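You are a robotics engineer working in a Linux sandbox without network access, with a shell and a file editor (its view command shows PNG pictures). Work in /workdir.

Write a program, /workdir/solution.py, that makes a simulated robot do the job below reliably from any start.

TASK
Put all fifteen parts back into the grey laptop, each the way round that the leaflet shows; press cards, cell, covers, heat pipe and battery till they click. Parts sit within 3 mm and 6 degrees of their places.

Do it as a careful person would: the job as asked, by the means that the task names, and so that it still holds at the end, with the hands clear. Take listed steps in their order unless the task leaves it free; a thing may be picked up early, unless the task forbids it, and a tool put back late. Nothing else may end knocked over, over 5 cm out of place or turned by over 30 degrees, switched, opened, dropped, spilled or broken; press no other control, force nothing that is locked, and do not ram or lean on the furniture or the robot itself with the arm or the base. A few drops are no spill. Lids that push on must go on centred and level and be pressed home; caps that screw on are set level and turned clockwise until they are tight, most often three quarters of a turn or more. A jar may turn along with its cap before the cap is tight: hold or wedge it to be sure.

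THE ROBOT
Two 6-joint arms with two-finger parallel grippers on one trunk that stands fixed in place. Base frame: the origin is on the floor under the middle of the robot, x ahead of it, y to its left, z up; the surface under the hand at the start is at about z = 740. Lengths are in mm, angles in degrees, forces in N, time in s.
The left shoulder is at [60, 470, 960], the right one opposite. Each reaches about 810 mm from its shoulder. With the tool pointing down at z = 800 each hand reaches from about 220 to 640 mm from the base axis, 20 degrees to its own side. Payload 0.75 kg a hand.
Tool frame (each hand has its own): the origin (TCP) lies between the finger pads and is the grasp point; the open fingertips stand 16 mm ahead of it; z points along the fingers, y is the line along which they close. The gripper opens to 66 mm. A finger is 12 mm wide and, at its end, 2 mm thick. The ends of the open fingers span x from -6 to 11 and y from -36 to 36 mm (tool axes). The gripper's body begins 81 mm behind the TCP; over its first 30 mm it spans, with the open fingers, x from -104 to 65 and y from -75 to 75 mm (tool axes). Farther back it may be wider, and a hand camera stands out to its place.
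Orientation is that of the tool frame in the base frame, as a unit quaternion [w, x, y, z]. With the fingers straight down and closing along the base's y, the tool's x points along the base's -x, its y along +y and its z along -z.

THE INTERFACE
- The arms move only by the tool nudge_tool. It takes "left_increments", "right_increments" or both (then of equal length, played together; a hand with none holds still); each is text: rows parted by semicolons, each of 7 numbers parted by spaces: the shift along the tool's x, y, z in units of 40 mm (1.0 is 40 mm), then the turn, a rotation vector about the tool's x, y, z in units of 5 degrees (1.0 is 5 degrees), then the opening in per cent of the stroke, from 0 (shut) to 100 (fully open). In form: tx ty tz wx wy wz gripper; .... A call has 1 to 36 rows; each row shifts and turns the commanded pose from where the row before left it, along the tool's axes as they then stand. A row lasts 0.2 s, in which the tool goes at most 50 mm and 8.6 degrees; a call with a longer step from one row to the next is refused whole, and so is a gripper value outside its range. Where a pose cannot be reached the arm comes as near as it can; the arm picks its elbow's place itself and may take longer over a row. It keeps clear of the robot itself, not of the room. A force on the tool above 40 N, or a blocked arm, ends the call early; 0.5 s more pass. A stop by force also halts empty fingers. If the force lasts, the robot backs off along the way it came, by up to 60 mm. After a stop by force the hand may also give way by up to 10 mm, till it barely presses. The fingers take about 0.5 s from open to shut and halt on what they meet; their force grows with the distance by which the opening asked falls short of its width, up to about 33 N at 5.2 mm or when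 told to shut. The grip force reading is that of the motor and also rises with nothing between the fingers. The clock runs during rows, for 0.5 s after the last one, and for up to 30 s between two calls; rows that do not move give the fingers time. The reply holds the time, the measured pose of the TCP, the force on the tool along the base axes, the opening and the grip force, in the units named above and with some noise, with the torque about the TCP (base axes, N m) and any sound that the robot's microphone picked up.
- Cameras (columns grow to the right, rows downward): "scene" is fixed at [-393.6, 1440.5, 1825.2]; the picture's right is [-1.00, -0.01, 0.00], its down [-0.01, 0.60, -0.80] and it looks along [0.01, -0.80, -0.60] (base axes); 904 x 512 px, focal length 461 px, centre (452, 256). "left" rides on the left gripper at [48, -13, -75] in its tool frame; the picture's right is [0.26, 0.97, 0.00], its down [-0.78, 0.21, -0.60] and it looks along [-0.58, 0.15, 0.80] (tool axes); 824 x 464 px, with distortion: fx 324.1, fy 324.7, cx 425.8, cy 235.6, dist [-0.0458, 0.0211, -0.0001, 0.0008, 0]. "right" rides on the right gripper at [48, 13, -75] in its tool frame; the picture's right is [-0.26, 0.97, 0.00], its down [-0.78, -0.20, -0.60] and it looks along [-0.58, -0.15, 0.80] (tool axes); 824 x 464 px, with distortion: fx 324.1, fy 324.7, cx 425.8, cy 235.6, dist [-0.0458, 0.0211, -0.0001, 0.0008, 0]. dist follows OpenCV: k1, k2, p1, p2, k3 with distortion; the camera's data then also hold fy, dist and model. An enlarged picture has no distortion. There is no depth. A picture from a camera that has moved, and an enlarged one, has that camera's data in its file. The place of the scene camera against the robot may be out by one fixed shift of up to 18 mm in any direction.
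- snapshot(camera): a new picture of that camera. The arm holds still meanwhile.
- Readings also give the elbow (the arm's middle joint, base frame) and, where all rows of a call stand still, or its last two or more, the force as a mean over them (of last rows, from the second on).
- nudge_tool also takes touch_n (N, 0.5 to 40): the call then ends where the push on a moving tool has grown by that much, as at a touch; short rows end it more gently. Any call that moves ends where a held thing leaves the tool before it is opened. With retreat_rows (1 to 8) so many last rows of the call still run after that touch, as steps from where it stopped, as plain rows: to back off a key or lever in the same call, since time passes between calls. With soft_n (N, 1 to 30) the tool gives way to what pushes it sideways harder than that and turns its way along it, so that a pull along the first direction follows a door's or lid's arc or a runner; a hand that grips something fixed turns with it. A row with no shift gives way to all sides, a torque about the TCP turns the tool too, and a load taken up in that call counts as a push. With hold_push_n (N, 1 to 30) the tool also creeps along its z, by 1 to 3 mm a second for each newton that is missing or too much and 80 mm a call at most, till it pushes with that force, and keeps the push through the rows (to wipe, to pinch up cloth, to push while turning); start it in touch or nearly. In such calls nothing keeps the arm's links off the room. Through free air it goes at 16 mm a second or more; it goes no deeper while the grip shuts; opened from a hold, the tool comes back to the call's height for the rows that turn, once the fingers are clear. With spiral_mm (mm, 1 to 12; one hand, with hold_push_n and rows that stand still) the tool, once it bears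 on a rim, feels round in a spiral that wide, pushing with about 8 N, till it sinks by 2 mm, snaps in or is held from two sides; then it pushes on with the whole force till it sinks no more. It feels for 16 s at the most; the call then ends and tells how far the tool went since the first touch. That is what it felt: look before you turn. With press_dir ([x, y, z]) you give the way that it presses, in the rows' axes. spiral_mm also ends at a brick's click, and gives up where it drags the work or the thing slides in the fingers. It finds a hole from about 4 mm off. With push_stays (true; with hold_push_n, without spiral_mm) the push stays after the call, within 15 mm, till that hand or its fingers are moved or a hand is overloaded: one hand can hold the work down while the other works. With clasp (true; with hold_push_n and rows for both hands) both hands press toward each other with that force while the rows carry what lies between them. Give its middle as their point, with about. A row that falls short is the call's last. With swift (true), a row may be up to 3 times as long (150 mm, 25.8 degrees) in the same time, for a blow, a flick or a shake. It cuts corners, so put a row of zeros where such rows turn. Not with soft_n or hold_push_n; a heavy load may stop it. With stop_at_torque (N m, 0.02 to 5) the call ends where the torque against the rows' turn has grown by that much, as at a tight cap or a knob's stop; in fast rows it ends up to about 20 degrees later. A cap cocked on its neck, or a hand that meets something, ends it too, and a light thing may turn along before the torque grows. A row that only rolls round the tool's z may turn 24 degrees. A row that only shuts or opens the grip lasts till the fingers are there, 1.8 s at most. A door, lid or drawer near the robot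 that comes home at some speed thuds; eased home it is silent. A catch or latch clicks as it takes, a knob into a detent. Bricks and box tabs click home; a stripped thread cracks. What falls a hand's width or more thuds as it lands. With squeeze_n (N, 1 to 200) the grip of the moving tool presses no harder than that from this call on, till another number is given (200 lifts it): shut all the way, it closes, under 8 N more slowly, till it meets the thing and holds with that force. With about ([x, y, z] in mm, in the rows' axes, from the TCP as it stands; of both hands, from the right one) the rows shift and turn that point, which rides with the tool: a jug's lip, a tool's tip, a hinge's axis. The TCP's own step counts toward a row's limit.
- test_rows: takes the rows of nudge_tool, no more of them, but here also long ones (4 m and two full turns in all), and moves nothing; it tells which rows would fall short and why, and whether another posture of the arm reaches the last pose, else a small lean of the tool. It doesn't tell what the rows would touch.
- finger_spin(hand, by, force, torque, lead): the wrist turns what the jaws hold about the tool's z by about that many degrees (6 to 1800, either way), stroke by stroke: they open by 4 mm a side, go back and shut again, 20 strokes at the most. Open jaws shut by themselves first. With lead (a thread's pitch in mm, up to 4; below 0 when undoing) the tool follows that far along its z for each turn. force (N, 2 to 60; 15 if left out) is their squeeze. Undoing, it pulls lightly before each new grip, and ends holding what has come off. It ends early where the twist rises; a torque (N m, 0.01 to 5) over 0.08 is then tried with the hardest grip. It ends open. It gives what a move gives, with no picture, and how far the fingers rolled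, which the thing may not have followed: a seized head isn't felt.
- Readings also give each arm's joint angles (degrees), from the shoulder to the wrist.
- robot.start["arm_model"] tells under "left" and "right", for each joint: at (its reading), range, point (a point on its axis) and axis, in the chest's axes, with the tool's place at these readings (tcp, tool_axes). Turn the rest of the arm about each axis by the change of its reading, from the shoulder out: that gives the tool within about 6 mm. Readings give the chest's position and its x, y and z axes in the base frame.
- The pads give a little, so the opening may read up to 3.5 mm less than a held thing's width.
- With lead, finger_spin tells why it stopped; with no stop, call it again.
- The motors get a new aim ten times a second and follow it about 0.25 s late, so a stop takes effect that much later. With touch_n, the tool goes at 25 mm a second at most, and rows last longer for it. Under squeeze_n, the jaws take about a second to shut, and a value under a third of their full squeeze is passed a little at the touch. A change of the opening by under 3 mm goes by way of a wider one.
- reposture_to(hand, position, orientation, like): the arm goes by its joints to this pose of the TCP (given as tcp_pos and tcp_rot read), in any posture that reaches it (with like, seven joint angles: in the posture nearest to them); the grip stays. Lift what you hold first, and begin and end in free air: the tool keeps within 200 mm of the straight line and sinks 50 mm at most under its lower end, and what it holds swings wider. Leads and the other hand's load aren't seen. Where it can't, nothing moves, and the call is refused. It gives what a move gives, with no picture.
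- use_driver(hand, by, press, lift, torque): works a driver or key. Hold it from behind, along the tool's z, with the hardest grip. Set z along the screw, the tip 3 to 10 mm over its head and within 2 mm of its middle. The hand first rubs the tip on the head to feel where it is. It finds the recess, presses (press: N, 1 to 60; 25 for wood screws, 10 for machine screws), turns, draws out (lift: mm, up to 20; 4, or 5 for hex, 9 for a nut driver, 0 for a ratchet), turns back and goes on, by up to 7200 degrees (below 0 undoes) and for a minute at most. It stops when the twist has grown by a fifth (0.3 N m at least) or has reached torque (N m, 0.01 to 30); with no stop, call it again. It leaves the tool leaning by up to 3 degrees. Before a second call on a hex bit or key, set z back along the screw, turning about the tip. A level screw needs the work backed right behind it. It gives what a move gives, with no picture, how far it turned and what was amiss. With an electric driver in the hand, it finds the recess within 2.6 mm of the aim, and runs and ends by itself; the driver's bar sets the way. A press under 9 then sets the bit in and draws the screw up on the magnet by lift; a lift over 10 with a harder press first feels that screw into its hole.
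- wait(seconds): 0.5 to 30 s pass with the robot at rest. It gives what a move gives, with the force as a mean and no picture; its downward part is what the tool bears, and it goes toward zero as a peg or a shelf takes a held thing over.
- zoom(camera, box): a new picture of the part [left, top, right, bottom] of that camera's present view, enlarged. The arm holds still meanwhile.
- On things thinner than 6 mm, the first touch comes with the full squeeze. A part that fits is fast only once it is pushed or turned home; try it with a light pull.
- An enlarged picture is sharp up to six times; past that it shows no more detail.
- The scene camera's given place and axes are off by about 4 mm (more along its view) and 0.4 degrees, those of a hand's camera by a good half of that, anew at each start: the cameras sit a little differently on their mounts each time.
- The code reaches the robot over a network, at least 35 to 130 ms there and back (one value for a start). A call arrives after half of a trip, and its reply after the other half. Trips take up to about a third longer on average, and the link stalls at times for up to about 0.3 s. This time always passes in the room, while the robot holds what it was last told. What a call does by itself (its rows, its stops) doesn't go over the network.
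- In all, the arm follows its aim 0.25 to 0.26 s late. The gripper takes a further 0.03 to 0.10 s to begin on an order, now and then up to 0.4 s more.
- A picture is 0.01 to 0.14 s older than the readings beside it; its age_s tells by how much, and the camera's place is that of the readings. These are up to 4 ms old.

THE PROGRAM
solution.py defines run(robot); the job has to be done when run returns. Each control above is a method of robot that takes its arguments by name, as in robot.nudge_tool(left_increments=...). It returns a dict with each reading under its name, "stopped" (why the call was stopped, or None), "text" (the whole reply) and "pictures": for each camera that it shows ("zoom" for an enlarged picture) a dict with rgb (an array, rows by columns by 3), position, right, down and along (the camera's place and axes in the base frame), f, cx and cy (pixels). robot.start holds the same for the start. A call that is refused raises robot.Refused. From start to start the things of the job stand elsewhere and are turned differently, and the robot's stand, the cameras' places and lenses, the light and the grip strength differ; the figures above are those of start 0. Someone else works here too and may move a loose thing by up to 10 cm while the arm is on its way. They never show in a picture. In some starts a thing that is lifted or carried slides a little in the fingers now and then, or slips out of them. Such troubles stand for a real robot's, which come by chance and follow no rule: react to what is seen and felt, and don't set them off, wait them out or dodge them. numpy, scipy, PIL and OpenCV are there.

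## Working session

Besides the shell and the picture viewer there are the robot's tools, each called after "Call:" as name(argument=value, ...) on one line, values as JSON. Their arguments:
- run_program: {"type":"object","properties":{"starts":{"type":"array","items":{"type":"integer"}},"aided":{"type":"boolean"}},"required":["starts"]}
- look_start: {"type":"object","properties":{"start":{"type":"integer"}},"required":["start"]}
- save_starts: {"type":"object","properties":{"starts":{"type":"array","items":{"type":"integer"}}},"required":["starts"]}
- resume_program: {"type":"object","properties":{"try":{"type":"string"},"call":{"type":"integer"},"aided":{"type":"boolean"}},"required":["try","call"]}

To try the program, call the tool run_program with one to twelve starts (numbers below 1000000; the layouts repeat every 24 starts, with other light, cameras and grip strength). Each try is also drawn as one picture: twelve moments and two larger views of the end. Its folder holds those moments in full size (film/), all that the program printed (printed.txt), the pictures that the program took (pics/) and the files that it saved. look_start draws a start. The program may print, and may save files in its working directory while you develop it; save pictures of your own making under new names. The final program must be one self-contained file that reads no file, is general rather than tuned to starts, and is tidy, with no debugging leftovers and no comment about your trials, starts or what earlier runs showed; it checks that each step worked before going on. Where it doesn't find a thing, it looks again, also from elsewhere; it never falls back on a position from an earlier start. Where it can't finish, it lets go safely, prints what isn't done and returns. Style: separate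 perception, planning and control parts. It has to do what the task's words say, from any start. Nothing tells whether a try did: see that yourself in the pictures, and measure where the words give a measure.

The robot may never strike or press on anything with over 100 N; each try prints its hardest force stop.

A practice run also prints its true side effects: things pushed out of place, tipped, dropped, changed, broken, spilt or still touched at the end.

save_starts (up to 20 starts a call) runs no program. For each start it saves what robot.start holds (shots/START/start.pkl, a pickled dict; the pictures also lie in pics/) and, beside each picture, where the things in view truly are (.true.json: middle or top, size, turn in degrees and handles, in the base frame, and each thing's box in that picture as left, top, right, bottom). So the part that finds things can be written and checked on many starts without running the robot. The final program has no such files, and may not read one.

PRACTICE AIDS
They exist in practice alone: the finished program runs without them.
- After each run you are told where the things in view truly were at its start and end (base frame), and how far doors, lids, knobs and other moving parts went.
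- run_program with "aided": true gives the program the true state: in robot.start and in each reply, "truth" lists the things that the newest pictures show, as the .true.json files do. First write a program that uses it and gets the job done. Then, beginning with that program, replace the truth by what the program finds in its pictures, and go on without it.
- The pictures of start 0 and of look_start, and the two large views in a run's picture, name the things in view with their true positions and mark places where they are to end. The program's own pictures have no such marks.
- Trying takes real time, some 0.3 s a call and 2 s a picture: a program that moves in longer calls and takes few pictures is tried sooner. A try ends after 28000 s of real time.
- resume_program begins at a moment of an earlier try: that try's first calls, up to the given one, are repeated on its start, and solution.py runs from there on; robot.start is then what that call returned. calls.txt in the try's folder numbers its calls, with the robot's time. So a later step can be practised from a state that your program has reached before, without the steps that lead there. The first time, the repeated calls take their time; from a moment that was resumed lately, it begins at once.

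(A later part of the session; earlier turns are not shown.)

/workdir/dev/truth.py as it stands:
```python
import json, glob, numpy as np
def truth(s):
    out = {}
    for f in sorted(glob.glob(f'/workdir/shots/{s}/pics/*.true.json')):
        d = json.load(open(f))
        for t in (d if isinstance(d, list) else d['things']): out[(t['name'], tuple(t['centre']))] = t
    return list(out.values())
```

```bash
cd /workdir; cat src/40_scene.py src/50_plan.py
```

```text
# ---------------------------------------------------------------- perception: the scene

TABLE, BOARD, LAPTOP_LEVEL, PEDESTAL = 740.0, 745.0, 750.0, 752.0
WORKPLACE = (590, 330)    # how far to the side of the laptop, and before or behind it, a part of it may lie
LEAFLET_HALF, LEAFLET_RISE, LEAFLET_LEAN = 213.0, 257.0, 153.0


@dataclass(eq=False)
class Part:
    model: Model
    pose: np.ndarray


def merit(view, model, sighting):
    """How well a sighting matches the model: a true one comes to 0.5 or more."""
    if sighting.length < 0.9 * sum(model.size[:2]) or tilt_of(sighting.pose) > 40:
        return 0.0
    return sighting.support - colour_error(view, model.prisms, sighting.pose)


def search(view, model, plane, extent, swing, count):
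    """The parts of one kind in a picture, best first, as (merit, sighting)."""
    found, twin = [], 360 if model is HEAT_PIPE else 90 if model.size[0] == model.size[1] else 180
    for guess in candidates(view, model, plane, extent, min(swing, twin / 2), count):
        first = fit(view, model.prisms, guess, (5, 5, 4, 3, 3, 5), 3)
        turns = np.arange(twin, model.period, twin) if swing > twin / 2 and first.support > 0.35 else []
        others = [fit(view, model.prisms, guess @ turn(z=angle), (5, 5, 4, 3, 3, 5), 3) for angle in turns]
        found.append(max(((merit(view, model, s), s) for s in [first] + others), key=lambda pair: pair[0]))
    return sorted(found, key=lambda pair: -pair[0])


def overlap(a, b):
    """Whether the middle of either part lies within the other."""
    return any((np.abs(apply(inv(one.pose), other.pose[:3, 3])[:2]) < np.array(one.model.size[:2]) / 2).all()
               for one, other in ((a, b), (b, a)))


def find_laptop(view, around, prisms=LAPTOP.prisms, extent=(200, 200), swing=25, covers=()):
    model = Model('laptop', LAPTOP.size, prisms)
    guesses = candidates(view, model, around, extent, swing, 3) or [around]
    return max((fit(view, prisms, guess, (20, 20, 20, 5, 5, 5), 10, covers) for guess in guesses),
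               key=lambda sighting: sighting.support)


def find_leaflet(views, world_laptop):
    """The pose of the middle of the leaflet's lower edge: a pale sheet that leans back behind the laptop."""
    across, up = np.linspace(-LEAFLET_HALF, LEAFLET_HALF, 20), np.linspace(20, 120, 8)
    slope = np.array([0, LEAFLET_LEAN, LEAFLET_RISE]) / math.hypot(LEAFLET_LEAN, LEAFLET_RISE)
    inside = [[x, 0, 0] + 8 * slope for x in across]
    outside = [[x, -12, 0] for x in across]
    for way, height in itertools.product((-1, 1), up):
        inside.append([way * (LEAFLET_HALF - 8), 0, 0] + height * slope)
        outside.append([way * (LEAFLET_HALF + 12), 0, 0] + height * slope)
    feet = np.array([[x, y, TABLE - LAPTOP_LEVEL] for x in range(-160, 161, 5) for y in range(150, 281, 5)])
    scores = np.zeros(len(feet))
    for view in views:
        pale = np.where(view.hidden, np.nan, (view.image.min(2) + 5) / (view.image.max(2) + 5)).astype(np.float32)
        a, b = (sample(pale, view.pixels(world_laptop, feet[:, None] + points), beyond=(np.nan,)) for points in (inside, outside))
        scores += np.nansum(a - b, axis=1)
    return world_laptop @ shift(*feet[cv2.blur(scores.reshape(65, -1), (3, 3)).argmax()])


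class Scene:
    """What is known of the laptop, the parts in it and the parts that are still loose."""

    def __init__(self, laptop):
        self.laptop, self.leaflet = laptop, laptop @ shift(0, 175, TABLE - LAPTOP_LEVEL)
        self.loose, self.seated = [], {}    # seated: for each filled bay, the part's pose in the laptop's frame

    @property
    def level(self):
        """The laptop's pose on the level table; the measured one carries the errors of the arm that saw it."""
        return shift(*self.laptop[:2, 3], LAPTOP_LEVEL) @ turn(z=yaw_of(self.laptop))

    def settled(self, measured):
        """A part's measured pose as it counts for planning."""
        if self.in_laptop(measured[:3, 3]):
            return self.level @ inv(self.laptop) @ measured
        return shift(*measured[:2, 3], np.clip(measured[2, 3] + 2, TABLE, PEDESTAL)) @ turn(z=yaw_of(measured))

    def laptop_prisms(self, without=None):
        return LAPTOP.prisms + [prism.moved(lying) for bay, lying in self.seated.items() if bay is not without
                                for prism in bay.model.prisms]

    def missing(self, model):
        """How many parts of a kind are neither seated nor known to lie somewhere."""
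        return (sum(bay.model is model and bay not in self.seated for bay in BAYS)
                - sum(part.model is model for part in self.loose))

    def in_laptop(self, position):
        return (np.abs(apply(inv(self.laptop), position)[:2]) < np.array(LAPTOP.size[:2]) / 2).all()

    def track_laptop(self, view, covers=(), without=None):
        """Measure the laptop anew in a picture; tells whether it was found there."""
        prisms = self.laptop_prisms(without)
        covers = list(covers) + [(part.model, part.pose) for part in self.loose if self.in_laptop(part.pose[:3, 3])]
        best = fit(view, prisms, self.laptop, (4, 4, 3, 0.7, 0.7, 1), 5, covers)
        for by in ((5, 0), (-5, 0), (0, 5), (0, -5)):
            if best.support < 0.75:
                other = fit(view, prisms, self.laptop @ shift(*by), (4, 4, 3, 0.7, 0.7, 1), 5, covers)
                best = max(best, other, key=lambda sighting: sighting.support)
        self.support = best.support, best.length
        if best.support > 0.55:
            self.laptop = best.pose
        return best.support > 0.55

    def discover(self, views, models):
        """Add the missing parts of these kinds that the pictures show."""
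        found = []
        for view, model in itertools.product(views, models):
            eye, ahead = view.camera[:3, 3], view.camera[:3, :3] @ np.linalg.inv(view.lens) @ [412, 230, 1]
            middle = eye + ahead * (BOARD - eye[2]) / ahead[2]
            plane = shift(*middle[:2], BOARD + 2) @ turn(z=np.degrees(np.arctan2(view.camera[1, 0], view.camera[0, 0])))
            reach = norm(middle - eye) / view.lens[0, 0] * np.array([412, 260])
            for value, sighting in search(view, model, plane, reach, 180, 1 + 2 * self.missing(model)):
                place = np.abs(apply(inv(self.laptop), sighting.pose[:3, 3])[:2])
                if value > 0.58 and (place < WORKPLACE).all():
                    found.append((value * sighting.length ** 0.25, Part(model, self.settled(sighting.pose))))
        taken = [Part(bay.model, self.laptop @ lying) for bay, lying in self.seated.items()]
        for _, part in sorted(found, key=lambda pair: -pair[0]):
            if (self.missing(part.model) > 0 and not any(overlap(part, other) for other in self.loose)
                    and not any(overlap(part, other) and other.model is part.model for other in taken)):
                self.loose.append(part)
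        return found

# ---------------------------------------------------------------- planning: postures and paths

PLATFORM_FRONT, PLATFORM_TOP, BASE_RADIUS = 175.0, 833.0, 100.0
# Points on the gripper's body, the block opposite its camera, the camera and the wrist, in the tool's frame.
GRIPPER = np.array([[x, y, z] for xs, ys, zs in (
    ((-35, -2, 30), np.linspace(-75, 75, 11), (-81, -111)), ((-104, -85, -60), (-24, -8, 8, 24), (-81, -125)),
    ((50, 70), np.linspace(-38, 38, 6), (-72, -125)), ((-45, 45), (-45, 45), (-200,)))
    for x in xs for y in ys for z in zs], float)
FINGER_SKIN = np.array([[x, y, 15.2 - back] for back in (0, 2, 5, 10, 20, 35) for y in (0, 1.5 + 0.38 * back)
                        for x in np.linspace(-0.9 - 0.32 * back, 9.1 + 0.21 * back, 5)])
FINGERTIP = FINGER_BLADE[[2, 0]]    # the two corners of a tip, the second on the camera's side
CARRYING_ROOM = 16.0
FOLD = np.array([0, -0.5, 1, 0, -0.5, 0])    # the change of the joints that draws the hand in


def posture(side, tool):
    """The joint angles for a pose of the tool, or None where the arm cannot take it."""
    q = inverse(side, tool)
    return None if q is None or (q < LOWEST_JOINTS).any() or (q > HIGHEST_JOINTS).any() else q


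def pose_error(tool, goal, point):
    """The shift of a point of the tool and the turn, in the base's axes, that take the tool to the goal."""
    return np.r_[apply(goal, point) - apply(tool, point), rotvec(goal @ inv(tool))]


def jacobian(side, q, point):
    return np.array([pose_error(forward(side, q), forward(side, q + 0.01 * axis), point) for axis in np.eye(6)]).T / 0.01


def nearest_posture(side, tool, near, point):
    """The posture for a pose of the tool; at the arm's limits the tool leans so that the point still gets there."""
    q = posture(side, tool)
    if q is not None and abs(q[5] - near[5]) < 120:
        return q
    return least_squares(lambda q: pose_error(forward(side, q), tool, point) * [1, 1, 1, 0.2, 0.2, 0.6],
                         np.clip(near, LOWEST_JOINTS, HIGHEST_JOINTS), bounds=(LOWEST_JOINTS, HIGHEST_JOINTS)).x


def bearing(side, point):
    """The direction from an arm's shoulder to a point."""
    return math.degrees(math.atan2(point[1] - SHOULDER[side][1], point[0] - SHOULDER[side][0]))


def viewpoint(side, mount, target, distance, heading):
    """A posture that shows target in the part of the picture above the fingers, from as steeply as it can."""
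    upright = facing(heading, 16.0) @ shift(*-apply(mount, distance * np.array([0, -0.33, 0.94])))
    outward = bearing(side, target)
    for lean in (0, -10, 10, -20, 20, -30, -40):
        tool = shift(*target) @ turn(z=outward) @ turn(y=lean) @ turn(z=-outward) @ upright
        q, body = posture(side, tool), apply(tool, GRIPPER)
        if q is not None and np.linalg.norm(body[:, :2] - SHOULDER[side][:2], axis=1).min() > BASE_RADIUS + 10:
            return q
    return None


def spaced(side, start, end, step):
    """Joint angles from start (left out) to end, so close that the tool goes step mm at most between them."""
    for count in itertools.count(1):
        path = np.linspace(start, end, count + 1)
        tools = [forward(side, q) for q in path]
        moves = (inv(a) @ b for a, b in zip(tools, tools[1:]))
        if all(norm(move[:3, 3]) <= step and norm(rotvec(move)) <= step * 0.18 for move in moves):
            return list(path[1:])


def raised(side, q, height):
    """The posture with the hand so much higher, by the shoulder alone."""
    reach = norm(forward(side, q)[:2, 3] - SHOULDER[side][:2])
    return q - np.eye(6)[1] * np.degrees(height / reach)


class Relief:
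    """The heights of everything that the hands could meet, on a millimetre grid."""
    CORNER, CELLS = np.array([0, -850]), np.array([1100, 1700])

    def __init__(self, scene, without=None):
        self.heights = np.full(self.CELLS[::-1], TABLE - 10, np.float32)
        fixtures = scene.laptop_prisms() + LAPTOP_RIM + NEIGHBOURS + [post for bay in BAYS for post in bay.guides]
        shapes = [apply(scene.level, prism.corners()) for prism in fixtures]
        shapes += [apply(part.pose, prism.corners()) for part in scene.loose if part is not without
                   for prism in part.model.prisms]
        shapes += [apply(scene.leaflet, block(-LEAFLET_HALF - 6, LEAFLET_HALF + 6, share * LEAFLET_LEAN - 6, 200,
                                              0, (share + 0.03) * LEAFLET_RISE, WHITE).corners())
                   for share in np.arange(0, 1, 0.03)]
        for corners in sorted(shapes, key=lambda corners: corners[:, 2].max()):
            paint(self.heights, corners[:, :2] - self.CORNER, float(corners[:, 2].max()))
        self.near = cv2.dilate(self.heights, np.ones((3, 3)))
        self.around = np.maximum(cv2.dilate(self.heights, np.ones((17, 17))), PEDESTAL)
        self.around[:, :int(PLATFORM_FRONT + 4 - self.CORNER[0])] = PLATFORM_TOP
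        for x, y, z in SHOULDER.values():
            paint(self.around, disc(x, y, BASE_RADIUS, 0, 0, GREY).outline - self.CORNER, z + 100)

    def under(self, heights, points):
        columns, rows = np.clip(np.round(points[:, :2]).astype(int) - self.CORNER, 0, self.CELLS - 1).T
        return heights[rows, columns]

    def room(self, heights, points):
        return float((points[:, 2] - self.under(heights, points)).min())

    def crowding(self, tool, opening):
        """What it costs to bring the hand to a pose; infinite where it would hit something."""
        fingers = self.room(self.near, apply(tool, np.vstack(finger_pieces(opening, [FINGER_SKIN]))))
        body = self.room(self.around, apply(tool, GRIPPER))
        return math.inf if fingers < -1.5 or body < 3 else max(0, 0.8 - fingers) + max(0, 9 - body) / 3


def route(side, start, end, relief, load, step):
    """A low path between two postures that keeps the hand and its load (points in the tool's frame) clear."""
    points, plain = np.vstack([GRIPPER, load]), np.array([start] + spaced(side, start, end, step))
    arch = np.sin(np.linspace(0, np.pi, len(plain))).clip(0) ** 0.6
    options = []
    for fold in (0, 12, 25, 45, -15):
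        path = np.clip(plain + fold * arch[:, None] * FOLD, LOWEST_JOINTS, HIGHEST_JOINTS)
        lifts = np.zeros(len(path))
        for k, q in enumerate(path):
            while lifts[k] < 400 and relief.room(
                    relief.around, apply(forward(side, raised(side, q, lifts[k])), points)) < CARRYING_ROOM:
                lifts[k] += 4 + lifts[k] / 10
        lifts = np.max([np.r_[lifts[1:], 0], lifts, np.r_[0, lifts[:-1]]], axis=0)
        lifts = np.minimum(np.maximum.accumulate(lifts), np.maximum.accumulate(lifts[::-1])[::-1])
        options.append((lifts.max() + abs(fold), [raised(side, q, lift) for q, lift in zip(path, lifts)]))
        if lifts.max() < 25:
            break
    return min(options, key=lambda option: option[0])[1] + [end]
```

```bash
cd /workdir; cat src/55_grasp.py src/60_control.py
```

```text
# ---------------------------------------------------------------- planning: grasps

PITCHES = (-33, -27, -21, -14, -7, 0, 7, 14, 21, 27, 32, 35, 37.5)
JAW_MARGIN = 4.5
TIPPINGS = (0, 5, 10, 15, 20, 25, 30)
STOPOVER_COST = 5.0
# Places in the laptop where a part may be set down, to be taken by the other hand or another grasp.
STOPOVERS = [(s * x, y) for s in (-1, 1) for x, y in (
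    (79, -69), (71, -69), (22, -74), (137, -72), (121, 65), (125, 20), (56, 80), (50, 29))] + [(0, -70), (0, 29)]


@dataclass(eq=False)
class Grasp:
    part_tool: np.ndarray
    hold: Hold
    cost: float


@dataclass
class Pick:
    cost: float
    side: str = None
    grasp: Grasp = None
    spin: float = 0.0    # the turn about the part's z that the grasp is taken with


@dataclass
class Put:
    cost: float
    lying: np.ndarray = None      # the part's pose in the laptop's frame
    standing: np.ndarray = None   # and its pose as it is let go, which may be tipped on an edge
    final: bool = False


def touching(heading, pitch):
    """The tool with the lowest part of its fingertips on the origin."""
    lean = facing(heading, pitch)
    corners = apply(lean, FINGERTIP)
    share = np.clip(0.5 - pitch / 70, 0, 1)
    x, y, _ = (1 - share) * corners[0] + share * corners[1]
    return shift(-x, -y, -corners[:, 2].min()) @ lean


@functools.cache
def grasps_of(model):
    return [Grasp(shift(*hold.middle, hold.height) @ turn(z=hold.heading) @ shift(x=offset) @ touching(flip, pitch), hold,
                  hold.cost + ((pitch - 16) / 22) ** 2 + 3 * abs(offset) / model.radius)
            for hold in model.holds for flip in (0, 180) for pitch in PITCHES
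            for offset in np.unique(np.linspace(-hold.span, hold.span, 5))]


def jaws_for(hold, skew=0.0):
    """The opening with which to come down round a part."""
    return min(hold.width / math.cos(math.radians(skew)) + 2 * JAW_MARGIN + abs(skew) / 3, STROKE)


def strain(side, tool):
    """What a pose of the tool costs the arm, counting the poses just above it; infinite if it cannot take them."""
    q = posture(side, tool)
    if q is None or posture(side, shift(z=25) @ tool) is None:
        return math.inf
    return float(np.maximum(0, 1 - np.minimum(q - LOWEST_JOINTS, HIGHEST_JOINTS - q) / 12).sum())


def tipped(model, lying, angle):
    """A part's pose in the laptop when it stands on its near edge, tipped toward the robot."""
    way = math.copysign(1, lying[1, 1])
    edge = shift(y=-way * model.prisms[0].outline[:, 1].max())
    return lying @ edge @ turn(x=way * angle) @ inv(edge)


class Errand:
    """The planner for bringing one part to its bay, directly or by way of a stopover."""

    def __init__(self, scene, part, bay):
        self.laptop, self.part, self.model, self.bay = scene.level, part, part.model, bay
        self.relief = Relief(scene, without=part)
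        self.shunned = []    # picks that have failed

    def reach_cost(self, side, tool, opening):
        cost = strain(side, tool)
        return cost if cost == math.inf else cost + self.relief.crowding(tool, opening)

    def final_put(self, side, part_tool, width):
        seats = [self.bay.seat @ turn(z=spin) for spin in ((0, 180) if self.model.period < 360 else (0,))]
        best = Put(math.inf)
        for angle, seat in itertools.product(TIPPINGS, seats):
            if angle / 2 < best.cost:
                standing = tipped(self.model, seat, angle)
                cost = angle / 2 + self.reach_cost(side, self.laptop @ standing @ part_tool, width + 3)
                best = min(best, Put(cost, seat, standing, True), key=lambda put: put.cost)
        return best

    def resting(self, x, y, yaw):
        """The pose in which the part would lie steadily at a place in the laptop, or None."""
        half = np.array(self.model.size[:2]) / 2
        foot = np.array(list(itertools.product(*[np.linspace(-h, h, int(h)) for h in half], [0])))
        place = self.laptop @ shift(x, y) @ turn(z=yaw)
        heights = self.relief.under(self.relief.heights, apply(place, foot))
        border = self.relief.under(self.relief.near, apply(place, foot * np.r_[1 + 2 / half, 1]))
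        bearing_points = foot[heights > heights.max() - 0.5, :2].astype(np.float32)
        if border.max() > heights.max() + 0.5 or cv2.pointPolygonTest(cv2.convexHull(bearing_points), (0, 0), True) < 7:
            return None
        return shift(x, y, heights.max() - LAPTOP_LEVEL) @ turn(z=yaw)

    def stopovers(self):
        """Where the part could be set down, with the cost of going on from there; cheapest first."""
        finishes = [(grasp.cost + self.final_put(side, grasp.part_tool, grasp.hold.width).cost, side, grasp)
                    for side in SHOULDER for grasp in grasps_of(self.model)]
        finishes = sorted((finish for finish in finishes if finish[0] < math.inf), key=lambda finish: finish[0])[:8]
        puts = []
        for (x, y), yaw in itertools.product(STOPOVERS if finishes else [], range(0, 360, 15)):
            if (lying := self.resting(x, y, yaw)) is not None:
                onward = min(cost + self.reach_cost(side, self.laptop @ lying @ grasp.part_tool, jaws_for(grasp.hold))
                             for cost, side, grasp in finishes)
                puts.append(Put(STOPOVER_COST + onward, lying, lying))
        return sorted(puts, key=lambda put: put.cost)

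    def best_put(self, side, part_tool, width, limit=math.inf):
        """Where a hand should bring the part that it holds so."""
        best = self.final_put(side, part_tool, width)
        for stopover in self.stopovers if min(best.cost, limit) > STOPOVER_COST else []:
            if stopover.cost >= min(best.cost, limit):
                break
            cost = stopover.cost + self.reach_cost(side, self.laptop @ stopover.lying @ part_tool, width + 3)
            best = min(best, Put(cost, stopover.lying, stopover.lying), key=lambda put: put.cost)
        return best

    def best_pick(self):
        """The hand and grasp with which to take the part; askew if it can't be reached square."""
        spins = np.arange(0, 360, 30) if self.model.period == 0 else (0,)
        picks = []
        for side, grasp, spin in itertools.product(SHOULDER, grasps_of(self.model), spins):
            skews = (0,) if self.model.period == 0 or grasp.hold.width > 55 else (0, -12, 12) + (-24, 24) * (grasp.hold.width < 45)
            for skew in skews:
                cost = grasp.cost + abs(skew) / 5 + 2 * self.shunned.count((side, grasp)) + self.reach_cost(
                    side, self.part.pose @ turn(z=spin + skew) @ grasp.part_tool, jaws_for(grasp.hold, skew))
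                picks.append(Pick(cost, side, grasp, spin + skew))
        best = Pick(math.inf)
        for pick in sorted(picks, key=lambda pick: pick.cost):
            if pick.cost >= best.cost:
                break
            pick.cost += self.best_put(pick.side, pick.grasp.part_tool, pick.grasp.hold.width, best.cost - pick.cost).cost
            best = min(best, pick, key=lambda pick: pick.cost)
        return best

# ---------------------------------------------------------------- control

PLAY = np.array([0.3, 2.7, 0.55, 0.42, 0.5, 0.6])          # how far a joint's aim must swing back before it reverses
SCATTER = np.array([0.08, 0.1, 0.08, 0.15, 0.12, 0.2])     # by how much a joint misses a small step
STIFFNESS = np.array([43, 265, 227, 10.4, 37, 10.4])       # N m per radian
ALL_JOINTS, SHOULDER_ONLY = np.ones(6, bool), np.arange(6) == 1
WIDE_FRAME, FULL_FRAME = [190, 0, 660, 264], [0, 0, 824, 464]


class Arm:
    """One arm with its gripper and camera. Poses and joint angles are true ones: readings plus offsets."""

    def __init__(self, robot, side):
        self.robot, self.side = robot, side
        self.offsets = np.zeros(6)
        self.take_readings(robot.start)
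        self.aim, self.opening = self.read.copy(), STROKE
        self.sag = np.array([0.05, -0.9, 0.5, 0.0, 0.0, 0.0])    # aim less reading in the middle of the play
        self.way = np.zeros(6)                                   # the way each joint last moved
        picture = robot.start['pictures'][side]
        self.mount = self.given_mount = inv(forward(side, self.read)) @ camera_pose(picture)

    def take_readings(self, reply):
        rotation = Rotation.from_quat(reply[self.side + '_tcp_rot'], scalar_first=True).as_matrix()
        self.read = inverse(self.side, pose(reply[self.side + '_tcp_pos'], rotation))
        if self.read is None:
            self.read = np.delete(reply[self.side + '_joint angles'], 2)
        self.gap, self.reply = reply[self.side + '_finger_gap'], reply

    @property
    def joints(self):
        return self.read + self.offsets

    @property
    def tool(self):
        return forward(self.side, self.joints)

    def look(self, frame=FULL_FRAME):
        picture = self.robot.zoom(camera=self.side, box=frame)['pictures']['zoom']
        read = inverse(self.side, camera_pose(picture) @ inv(self.given_mount))
        self.read = self.read if read is None else read
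        return View(picture, self, self.read, self.gap)

    def send(self, aims, rest=0):
        """Play aims for the joints as rows, and then some rows of rest."""
        steps = []
        for aim in aims:
            for q in spaced(self.side, self.aim, aim, 47.0):
                steps.append(inv(forward(self.side, self.aim)) @ forward(self.side, q))
                self.aim = q
        rows = [' '.join(f'{value:.5f}' for value in (*step[:3, 3] / 40, *rotvec(step) / 5, self.opening / STROKE * 100))
                for step in steps + [np.eye(4)] * rest]
        for first in range(0, len(rows), 36):
            reply = self.robot.nudge_tool(**{self.side + '_increments': ';'.join(rows[first:first + 36])})
            self.take_readings(reply)
            if reply['stopped']:
                raise Trouble(reply['stopped'])

    def follow(self, path, rest=1, moving=ALL_JOINTS, free=True):
        """Go through joint angles, leading the moving joints by their friction; free: the hand touches nothing."""
        aims, last, way = [], self.joints, np.zeros(6)
        for q in path:
            way = np.where(moving & (np.abs(q - last) > 0.02), np.sign(q - last), way)
            aims.append(np.where(moving, q - self.offsets, self.read) + self.sag + way * PLAY / 2)
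            last = q
        self.send(aims, rest)
        self.way = np.where(way != 0, way, self.way)
        if free:
            lag = self.aim - self.read
            self.sag = np.where(way != 0, lag - way * PLAY / 2, np.clip(self.sag, lag - PLAY / 2, lag + PLAY / 2))

    def go(self, q, step=45.0, free=True):
        self.follow(spaced(self.side, self.joints, q, step), free=free)

    def reach(self, tool, point, step=20.0, free=True):
        self.go(nearest_posture(self.side, tool, self.joints, point), step, free)

    def creep(self, goal, point, weights, tolerance, tries=4):
        """Bring the tool to a near pose, each time by the joints that promise the least miss.

        weights turns a pose_error into the misses that count, in mm. Returns the miss that is left.
        """
        for left in range(tries, -1, -1):
            miss = weights @ pose_error(self.tool, goal, point)
            if norm(miss) < tolerance or not left:
                break
            effects, options = weights @ jacobian(self.side, self.joints, point), []
            for choice in itertools.product((False, True), repeat=6):
                used = effects * choice
                step = np.linalg.solve(used.T @ used + 0.02 * np.eye(6), used.T @ miss)
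                scatter = (SCATTER + 0.1 * PLAY * (step * self.way < 0)) * np.linalg.norm(used, axis=0)
                if ((self.joints + step > LOWEST_JOINTS - 3) & (self.joints + step < HIGHEST_JOINTS + 2)).all():
                    options.append((math.hypot(norm(miss - used @ step), norm(scatter)), np.array(choice), step))
            _, choice, step = min(options, key=lambda option: option[0])
            if not choice.any():
                break
            self.follow([self.joints + step], moving=choice)
        return norm(miss)

    def rise(self, height, free=True):
        """Go up, or down, by the shoulder alone."""
        self.follow(spaced(self.side, self.joints, raised(self.side, self.joints, height), 6.0), 1, SHOULDER_ONLY, free)

    def lean(self, force, point, rest=1):
        """Push straight down with a point of the tool that already touches something."""
        torques = -np.degrees(jacobian(self.side, self.joints, point)[2]) * force / 1000
        aim = self.read + self.sag + SHOULDER_ONLY * PLAY / 2 + np.degrees(torques / STIFFNESS)
        self.send(np.linspace(self.aim, aim, 3)[1:], rest)

    def set_opening(self, opening, rest=3):
        self.opening = float(np.clip(opening, 0, STROKE))
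        self.send([], rest)
```

```bash
cd /workdir; cat src/70_job.py dev/hook.py dev/x2.py dev/lib.py dev/mk.sh
```

```text
# ---------------------------------------------------------------- the job

TIP = FINGERTIP.mean(0)


def weighing(height, tilt, yaw):
    """Weights for Arm.creep: what an error in height (per mm) and in tilt and yaw (per degree) counts for."""
    return np.diag([1, 1, height, tilt, tilt, yaw])


class Job:
    def __init__(self, robot):
        self.arms = {side: Arm(robot, side) for side in ('right', 'left')}
        self.scene, self.busy = None, None

    # ---- looking round

    def park(self, arm):
        outward = -SENSE[arm.side]
        if arm.tool[2, 3] < 830:
            arm.rise(60)
        arm.go(viewpoint(arm.side, arm.mount, [400, outward * 520, LAPTOP_LEVEL], 330, -outward * 75))

    def use(self, side):
        """The arm of that side, once the other one is out of its way."""
        if self.busy not in (None, self.arms[side]):
            self.park(self.busy)
        self.busy = self.arms[side]
        return self.busy

    def overlook(self, arm, target, distance, heading):
        """A wide picture of a place, or None if the arm cannot get there."""
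        for swerve in (0, 25, -25):
            q = viewpoint(arm.side, arm.mount, target, distance, heading + swerve)
            if q is not None:
                arm.go(q)
                return arm.look(WIDE_FRAME)
        return None

    def survey(self):
        """Find the laptop, calibrate both arms on it, and find the leaflet and the parts."""
        self.park(self.arms['left'])
        for y in (40, -90, 170):
            view = self.overlook(self.use('right'), [500, y, LAPTOP_LEVEL], 450, 165)
            first = find_laptop(view, shift(520, y, LAPTOP_LEVEL) @ turn(z=-90))
            if first.support > 0.6:
                break
        else:
            raise Trouble('the laptop is not in sight')
        self.scene = scene = Scene(first.pose)
        marks, sweeps = [view], []
        for side in self.arms:
            arm, outward = self.use(side), -SENSE[side]
            for u, v, distance, swing in ((0, -110, 380, 180), (50, -30, 260, 90), (50, -30, 260, -90), (0, -30, 300, -40)):
                target = apply(scene.level, [-outward * u, v, 0])
                marks.append(self.overlook(arm, target, distance, bearing(side, target) + outward * swing))
            for u in (250, 420):
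                sweeps.append(self.overlook(arm, apply(scene.level, [-outward * u, 0, 0]), 450, -outward * 80))
        marks, sweeps = [view for view in marks if view], [view for view in sweeps if view]
        self.calibrate(marks, sweeps)
        scene.leaflet = find_leaflet(marks + sweeps, scene.laptop)
        scene.discover(marks, [HEAT_PIPE])
        scene.discover(sweeps, {bay.model: None for bay in BAYS if scene.missing(bay.model)})

    def calibrate(self, marks, others):
        for arm in self.arms.values():
            calibrate_mount(arm, [view for view in marks + others if view.arm is arm])
        sightings = []
        for view in marks:
            view.locate()
            seen = find_laptop(view, self.scene.level, extent=(70, 70), swing=9)
            if seen.support > 0.6:
                sightings.append((view, inv(view.camera) @ seen.pose))
        self.scene.laptop, misses = calibrate_joints(list(self.arms.values()), sightings, self.scene.level)
        note('calibrated', self.scene.laptop[:3, 3], misses, [arm.offsets for arm in self.arms.values()])
        for view in marks + others:
            view.locate()

    # ---- moving parts

    def travel(self, arm, tool, relief, load=None):
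        end = nearest_posture(arm.side, tool, inverse(arm.side, tool) if inverse(arm.side, tool) is not None else arm.joints, TIP)
        fingers = np.vstack(finger_pieces(arm.opening, [FINGERTIP]))
        step = 42.0 if load is None else 30.0
        arm.follow(route(arm.side, arm.joints, end, relief, fingers if load is None else np.vstack([fingers, load]), step))

    def sight(self, view, model, guess, doubt):
        """Measure a part in a close picture; it lies within about doubt (mm) of the guess."""
        spread = (doubt, doubt, doubt, 4, 4, 4)
        best = fit(view, model.prisms, guess, spread, doubt)
        if best.support < 0.75:
            for other in candidates(view, model, guess, (3 * doubt, 3 * doubt), 12, 2):
                best = max(best, fit(view, model.prisms, other, spread, 2.5), key=lambda sighting: sighting.support)
        note('  sight', model.name, view.number, round(best.support, 2), round(best.length), best.pose[:3, 3] - guess[:3, 3], rotvec(inv(guess) @ best.pose))
        SEEN.append((view.number, model.name, best.pose))
        if best.support < 0.5:
            raise Trouble(f'the {model.name} is not where it should be')
        return best.pose

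    def pick(self, errand, pick):
        """Take the part; returns its pose in the tool's frame."""
        arm, part, model, hold = self.use(pick.side), errand.part, errand.model, pick.grasp.hold
        part_tool = turn(z=pick.spin) @ pick.grasp.part_tool
        arm.opening = jaws_for(hold, wrap(pick.spin) * (model.period > 0))
        self.travel(arm, shift(z=40) @ part.pose @ part_tool, errand.relief)
        lying = self.sight(arm.look(), model, part.pose, 6)
        above = model.size[2] - hold.height + 5
        arm.reach(shift(z=above) @ lying @ part_tool, TIP)
        lying = self.sight(arm.look(), model, lying, 3)
        miss = arm.creep(shift(z=above) @ lying @ part_tool, TIP, weighing(0.25, 0.4, 0.3), 1.5)
        arm.reach(shift(z=0.7) @ lying @ part_tool, TIP, 5)
        lying = self.sight(arm.look(), model, lying, 2)
        note('  down', round(miss, 2), pose_error(arm.tool, lying @ part_tool, TIP))
        arm.creep(lying @ part_tool, TIP, weighing(2, 0.4, 0.3), 2.0, 3)
        note('  down', pose_error(arm.tool, lying @ part_tool, TIP))
        held = inv(arm.tool) @ lying
        arm.set_opening(0, 4)
        note('  gap', arm.gap, arm.reply[arm.side + '_grip_force'])
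        if not hold.width - 5 < arm.gap < hold.width + 9:
            raise Trouble(f'the fingers missed the {model.name}')
        arm.reach(shift(z=22) @ arm.tool, TIP, 8)
        view = arm.look()
        held[1, 3] = inv(part_tool)[1, 3]
        return inv(view.tool) @ self.sight(view, model, view.tool @ held, 3)

    def measure_held(self, arm, model, held):
        """Look at the part in the hand and at the laptop below it; returns the part's pose in the tool's frame."""
        view = arm.look()
        world_part = self.sight(view, model, view.tool @ held, 2)
        before = self.scene.laptop
        found = self.scene.track_laptop(view, [(model, world_part)])
        note('  laptop', np.round(self.scene.support, 2), self.scene.laptop[:3, 3] - before[:3, 3], rotvec(inv(before) @ self.scene.laptop))
        SEEN.append((view.number, 'laptop', self.scene.laptop))
        if not found:
            raise Trouble('the laptop is not where it should be')
        return inv(view.tool) @ world_part

    def put(self, errand, arm, held, width):
        scene, model = self.scene, errand.model
        put = errand.best_put(arm.side, inv(held), width)
        note('  put', round(put.cost, 1), put.final, put.lying[:3, 3], round(tilt_of(put.standing)))
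        load = apply(held, np.vstack([prism.corners() for prism in model.prisms]))
        self.travel(arm, shift(z=28) @ scene.laptop @ put.standing @ inv(held), errand.relief, load)
        hover = max(post.high for post in errand.bay.guides) - errand.bay.seat[2, 3] + 3.5 if put.final else 6
        lever = math.radians(min(model.radius, 70))
        for turn_ in range(6):
            held = self.measure_held(arm, model, held)
            point = held[:3, 3]
            landing = nearest_posture(arm.side, scene.laptop @ shift(z=1) @ put.standing @ inv(held), arm.joints, point)
            over = raised(arm.side, landing, hover - 1)
            if turn_ == 0:
                arm.go(over, 12)
                continue
            weights = weighing(1, 0.6 * lever, lever)
            down = weights @ jacobian(arm.side, arm.joints, point)[:, 1]
            weights = (np.eye(6) - 0.8 * np.outer(down, down) / (down @ down)) @ weights
            miss = arm.creep(forward(arm.side, over), point, weights, 0.7, 0)
            note('  over', round(miss, 2), pose_error(arm.tool, forward(arm.side, over), point))
            if miss < 0.9:
                break
            note('  crept', arm.creep(forward(arm.side, over), point, weights, 0.6))
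        height = (inv(scene.laptop @ put.standing) @ arm.tool @ held)[2, 3]
        arm.rise(-height - 1.5, free=False)
        held = self.measure_held(arm, model, held)
        error = inv(scene.laptop @ put.standing) @ arm.tool @ held
        note('  landed', error[:3, 3], rotvec(error), arm.reply['text'][-150:] if 'sound' in arm.reply['text'] else '')
        arm.set_opening(width + 5)
        arm.reach(shift(z=25) @ arm.tool, TIP, 8)
        return put

    def inspect(self, arm, model, lying):
        """Where a part that should lie so in the laptop truly lies, in the laptop's frame."""
        view = arm.look()
        self.scene.track_laptop(view, [(model, self.scene.laptop @ lying)])
        SEEN.append((view.number, 'laptop', self.scene.laptop))
        seen = inv(self.scene.laptop) @ self.sight(view, model, self.scene.laptop @ lying, 3)
        note('  lies', np.round(self.scene.support, 2), (inv(lying) @ seen)[:3, 3], rotvec(inv(lying) @ seen))
        return seen

    def press(self, arm, model, lying):
        arm.opening = 0
        top = max(prism.high for prism in model.prisms)
        tool = arm.tool.copy()
        low = min(FINGERTIP, key=lambda corner: apply(tool, corner)[2])
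        tool[:3, 3] += apply(self.scene.laptop @ lying, [0, 0, top + 5]) - apply(tool, low)
        arm.send([], 3)
        arm.reach(tool, low, 10)
        arm.creep(tool, low, weighing(0.3, 0.1, 0.1), 1.5)
        arm.rise(apply(self.scene.laptop @ lying, [0, 0, top - 2])[2] - apply(arm.tool, low)[2], free=False)
        for force in (2, 5, 8, 11, 14, 18):
            arm.lean(force, low)
            note('  press', force, apply(inv(self.scene.laptop @ lying) @ arm.tool, low), arm.reply[arm.side + '_ft_force'], arm.reply['text'].split('\n')[-1][-120:])
            if 'click' in arm.reply['text']:
                note(arm.reply['text'], list(arm.reply))
                break
        arm.lean(0, low, 0)
        arm.reach(shift(z=25) @ arm.tool, low, 10)

    def refit(self, bay):
        scene = self.scene
        parts = [part for part in scene.loose if part.model is bay.model]
        part = max(parts, key=lambda part: bay.seat[0, 3] * apply(inv(scene.laptop), part.pose[:3, 3])[0])
        for _ in range(3):
            errand = Errand(scene, part, bay)
            pick = errand.best_pick()
            if pick.side is None:
                raise Trouble(f'the {bay.model.name} is out of reach')
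            note(bay.model.name, pick.side, 'cost', round(pick.cost, 1), 'pitch', round(np.degrees(np.arcsin(pick.grasp.part_tool[2, 0]))), 'spin', pick.spin, pick.grasp.hold.width)
            held = self.pick(errand, pick)
            arm = self.arms[pick.side]
            scene.loose.remove(part)
            put = self.put(errand, arm, held, pick.grasp.hold.width)
            lying = self.inspect(arm, bay.model, put.lying)
            if put.final:
                if bay.presses:
                    self.press(arm, bay.model, lying)
                    arm.set_opening(STROKE)
                    lying = self.inspect(arm, bay.model, put.lying)
                scene.seated[bay] = lying
                return
            part.pose = scene.level @ lying
            scene.loose.append(part)

# ---- development only
import pickle, time, traceback, base64, zlib
np.set_printoptions(suppress=True, precision=2, linewidth=200)
LOG, SEEN, MOVES, NOW, CALLS = [], [], [], [0.0], [0]
def note(*a): print(f'{NOW[0]:6.1f} #{CALLS[0]}', *a, flush=True)
_look, _send = Arm.look, Arm.send
def _logged_look(self, frame=FULL_FRAME):
    v = _look(self, frame)
    v.number = len(LOG)
    LOG.append(dict(side=self.side, jpg=cv2.imencode('.jpg', v.image.astype('u1'), [1, 96])[1], lens=v.lens, joints=v.joints, gap=v.gap, offsets=self.offsets.copy(), mount=self.mount.copy(), given=self.given_mount, frame=list(frame), t=self.reply['time_s'], tag=TAG[0]))
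    return v
def _logged_send(self, aims, rest=0):
    before = self.aim.copy(), self.read.copy()
    try: _send(self, aims, rest)
    finally:
        r = self.reply; NOW[0] = r['time_s']
        MOVES.append(dict(side=self.side, before=before, aim=self.aim.copy(), read=self.read.copy(), n=len(aims), t=r['time_s'], sag=self.sag.copy(), force=r[self.side + '_ft_force'], torque=r[self.side + '_ft_torque'], gap=self.gap, opening=self.opening))
TAG = ['']
Arm.look, Arm.send = _logged_look, _logged_send
class Counting:
    def __init__(s, robot): s.robot = robot; s.start = robot.start; s.Refused = robot.Refused
    def __getattr__(s, name):
        f = getattr(s.robot, name)
        def g(**kw): CALLS[0] += 1; return f(**kw)
        return g
def dump(**extra): pickle.dump(dict(views=LOG, seen=SEEN, moves=MOVES, **extra), open('log.pkl', 'wb'))
def state(job):
    s = job.scene
    return dict(calls=CALLS[0], arms={k: {n: getattr(a, n) for n in ('offsets', 'aim', 'opening', 'sag', 'way', 'mount', 'given_mount', 'read', 'gap')} for k, a in job.arms.items()},
                busy=job.busy and job.busy.side, laptop=s.laptop, leaflet=s.leaflet, loose=[(p.model.name, p.pose) for p in s.loose], seated={BAYS.index(b): T for b, T in s.seated.items()})
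def restore(robot, st):
    job = Job.__new__(Job); job.arms = {}; CALLS[0] = st['calls']; models = {b.model.name: b.model for b in BAYS}
    for k, d in st['arms'].items():
        a = job.arms[k] = Arm.__new__(Arm); a.robot, a.side, a.reply = robot, k, robot.start; a.__dict__.update(d)
    job.busy = job.arms.get(st['busy']); s = job.scene = Scene(st['laptop']); s.leaflet = st['leaflet']
    s.loose = [Part(models[n], T) for n, T in st['loose']]; s.seated = {BAYS[k]: T for k, T in st['seated'].items()}
    return job
def run(robot):
    job = Job(Counting(robot)); states = []
    try:
        job.survey()
        note('leaflet', (inv(job.scene.laptop) @ job.scene.leaflet)[:3, 3], len(job.scene.loose))
        for p in job.scene.loose: note(p.model.name, p.pose[:3, 3], round(yaw_of(p.pose)))
        for k in (0, 2, 4, 6):
            states.append(state(job))
            job.refit(BAYS[k])
    except Exception: traceback.print_exc(file=__import__('sys').stdout)
    dump(states=states)
import glob, pickle, sys, json, time
for _f in sorted(glob.glob('/workdir/src/*.py')): exec(compile(open(_f).read(), _f, 'exec'))
np.set_printoptions(suppress=True, precision=2, linewidth=220)
exec(open('/workdir/dev/truth.py').read())
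def save(f, im): cv2.imwrite(f, np.ascontiguousarray(np.clip(im, 0, 255).astype('u1')[..., ::-1]))
def _m(p, R): return pose(p, Rotation.from_matrix(np.array(R).T).as_matrix())
CAM = {'left': _m([47.6, -13, -75], [[0.257, 0.966, 0], [-0.775, 0.206, -0.598], [-0.578, 0.153, 0.802]]), 'right': _m([47.6, 12.6, -74.8], [[-0.257, 0.966, 0], [-0.775, -0.206, -0.598], [-0.578, -0.153, 0.802]])}
class FakeArm:
    def __init__(s, side, offsets=None, mount=None): s.side = side; s.offsets = np.zeros(6) if offsets is None else np.array(offsets); s.mount = CAM[side] if mount is None else mount
def draw(view, items, scale=1, gain=1):
    "items: (prisms, pose[, covers])"
    im = cv2.resize(np.clip(view.image * gain, 0, 255).astype('u1'), None, fx=scale, fy=scale, interpolation=cv2.INTER_CUBIC)
    for it in items:
        e = expected_edges(view, *it)
        if len(e.points) == 0: continue
        off, found = measure_edges(view.image, e, 2.0)
        for p, f in zip((e.pixels + 0.5) * scale - 0.5, found): cv2.circle(im, tuple((p * 16).astype(int)), 12, (0, 255, 0) if f else (255, 0, 255), -1, cv2.LINE_AA, 4)
    return im
def montage(f, ims, cols, scale=1):
    ims = [cv2.resize(np.clip(i, 0, 255).astype('u1'), None, fx=scale, fy=scale, interpolation=cv2.INTER_AREA) for i in ims]
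    h = max(i.shape[0] for i in ims); w = max(i.shape[1] for i in ims)
    M = np.zeros(((len(ims) + cols - 1) // cols * h, cols * w, 3), np.uint8)
    for k, im in enumerate(ims): M[k // cols * h:k // cols * h + im.shape[0], k % cols * w:k % cols * w + im.shape[1]] = im
    save(f, M)
def text(im, s, y=16): cv2.putText(im, s, (3, y), 0, 0.55, (255, 255, 0), 2); return im
def load(run, as_logged=False):
    L = pickle.load(open(f'/workdir/runs/{run}/log.pkl', 'rb')); arms = {}; views = []
    for k, l in enumerate(L['views']):
        if as_logged: a = FakeArm(l['side'], l['offsets'], l['mount'])
        else: a = arms.setdefault(l['side'], FakeArm(l['side'], None, l['given']))
        a.given_mount = l['given']; K = l['lens']
        v = View(dict(rgb=cv2.imdecode(l['jpg'], 1), f=K[0, 0], cx=K[0, 2] + .5, cy=K[1, 2] + .5), a, l['joints'], l['gap']); v.tag = l['tag']; v.t = l['t']; v.number = k; views.append(v)
    return views, arms, L
def calib(views, arms):
    for a in arms.values(): calibrate_mount(a, [v for v in views if v.arm is a and v.tag in ('sweep', 'first', 'calib')])
    for v in views: v.locate()
    S = []
    for v in views:
        if v.tag in ('first', 'calib'):
            C = candidates(v, LAPTOP, shift(520, 50, 750) @ turn(z=-90), (200, 200), 25, 3)
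            s = max((fit(v, LAPTOP.prisms, c, (20, 20, 20, 5, 5, 5), 10) for c in C), key=lambda s: s.support)
            S.append((v, inv(v.camera) @ s.pose)); v.support = s.support; lap = s.pose
    lap, miss = calibrate_joints(list(arms.values()), S, shift(*lap[:2, 3], 750) @ turn(z=yaw_of(lap)))
    for v in views: v.locate()
    return lap, miss, S
NAMES = {'laptop touchpad': TOUCHPAD, 'laptop speaker': SPEAKER, 'cooling fan': FAN, 'green memory module': MEMORY, 'black drive card': DRIVE, 'white wireless card': WIRELESS, 'clock cell': CELL, 'red port board': PORT_BOARD, 'copper heat pipe': HEAT_PIPE, 'blue heat spreader': SPREADER, 'perforated shield': SHIELD, 'slim battery': BATTERY}
def true_parts(s):
    return [(NAMES[t['name']], shift(t['centre'][0], t['centre'][1], t['centre'][2] - t['size'][2] / 2) @ turn(z=t['yaw']) @ shift(y=-7 if 'pipe' in t['name'] else 0), t) for t in truth(s % 24) if t['name'] in NAMES]
#!/bin/bash
cd /workdir; cat src/*.py > solution.py; if [ -n "$1" ]; then cat dev/hook.py "$@" >> solution.py; fi; python -c "import ast;ast.parse(open('solution.py').read())" && wc -l solution.py
```

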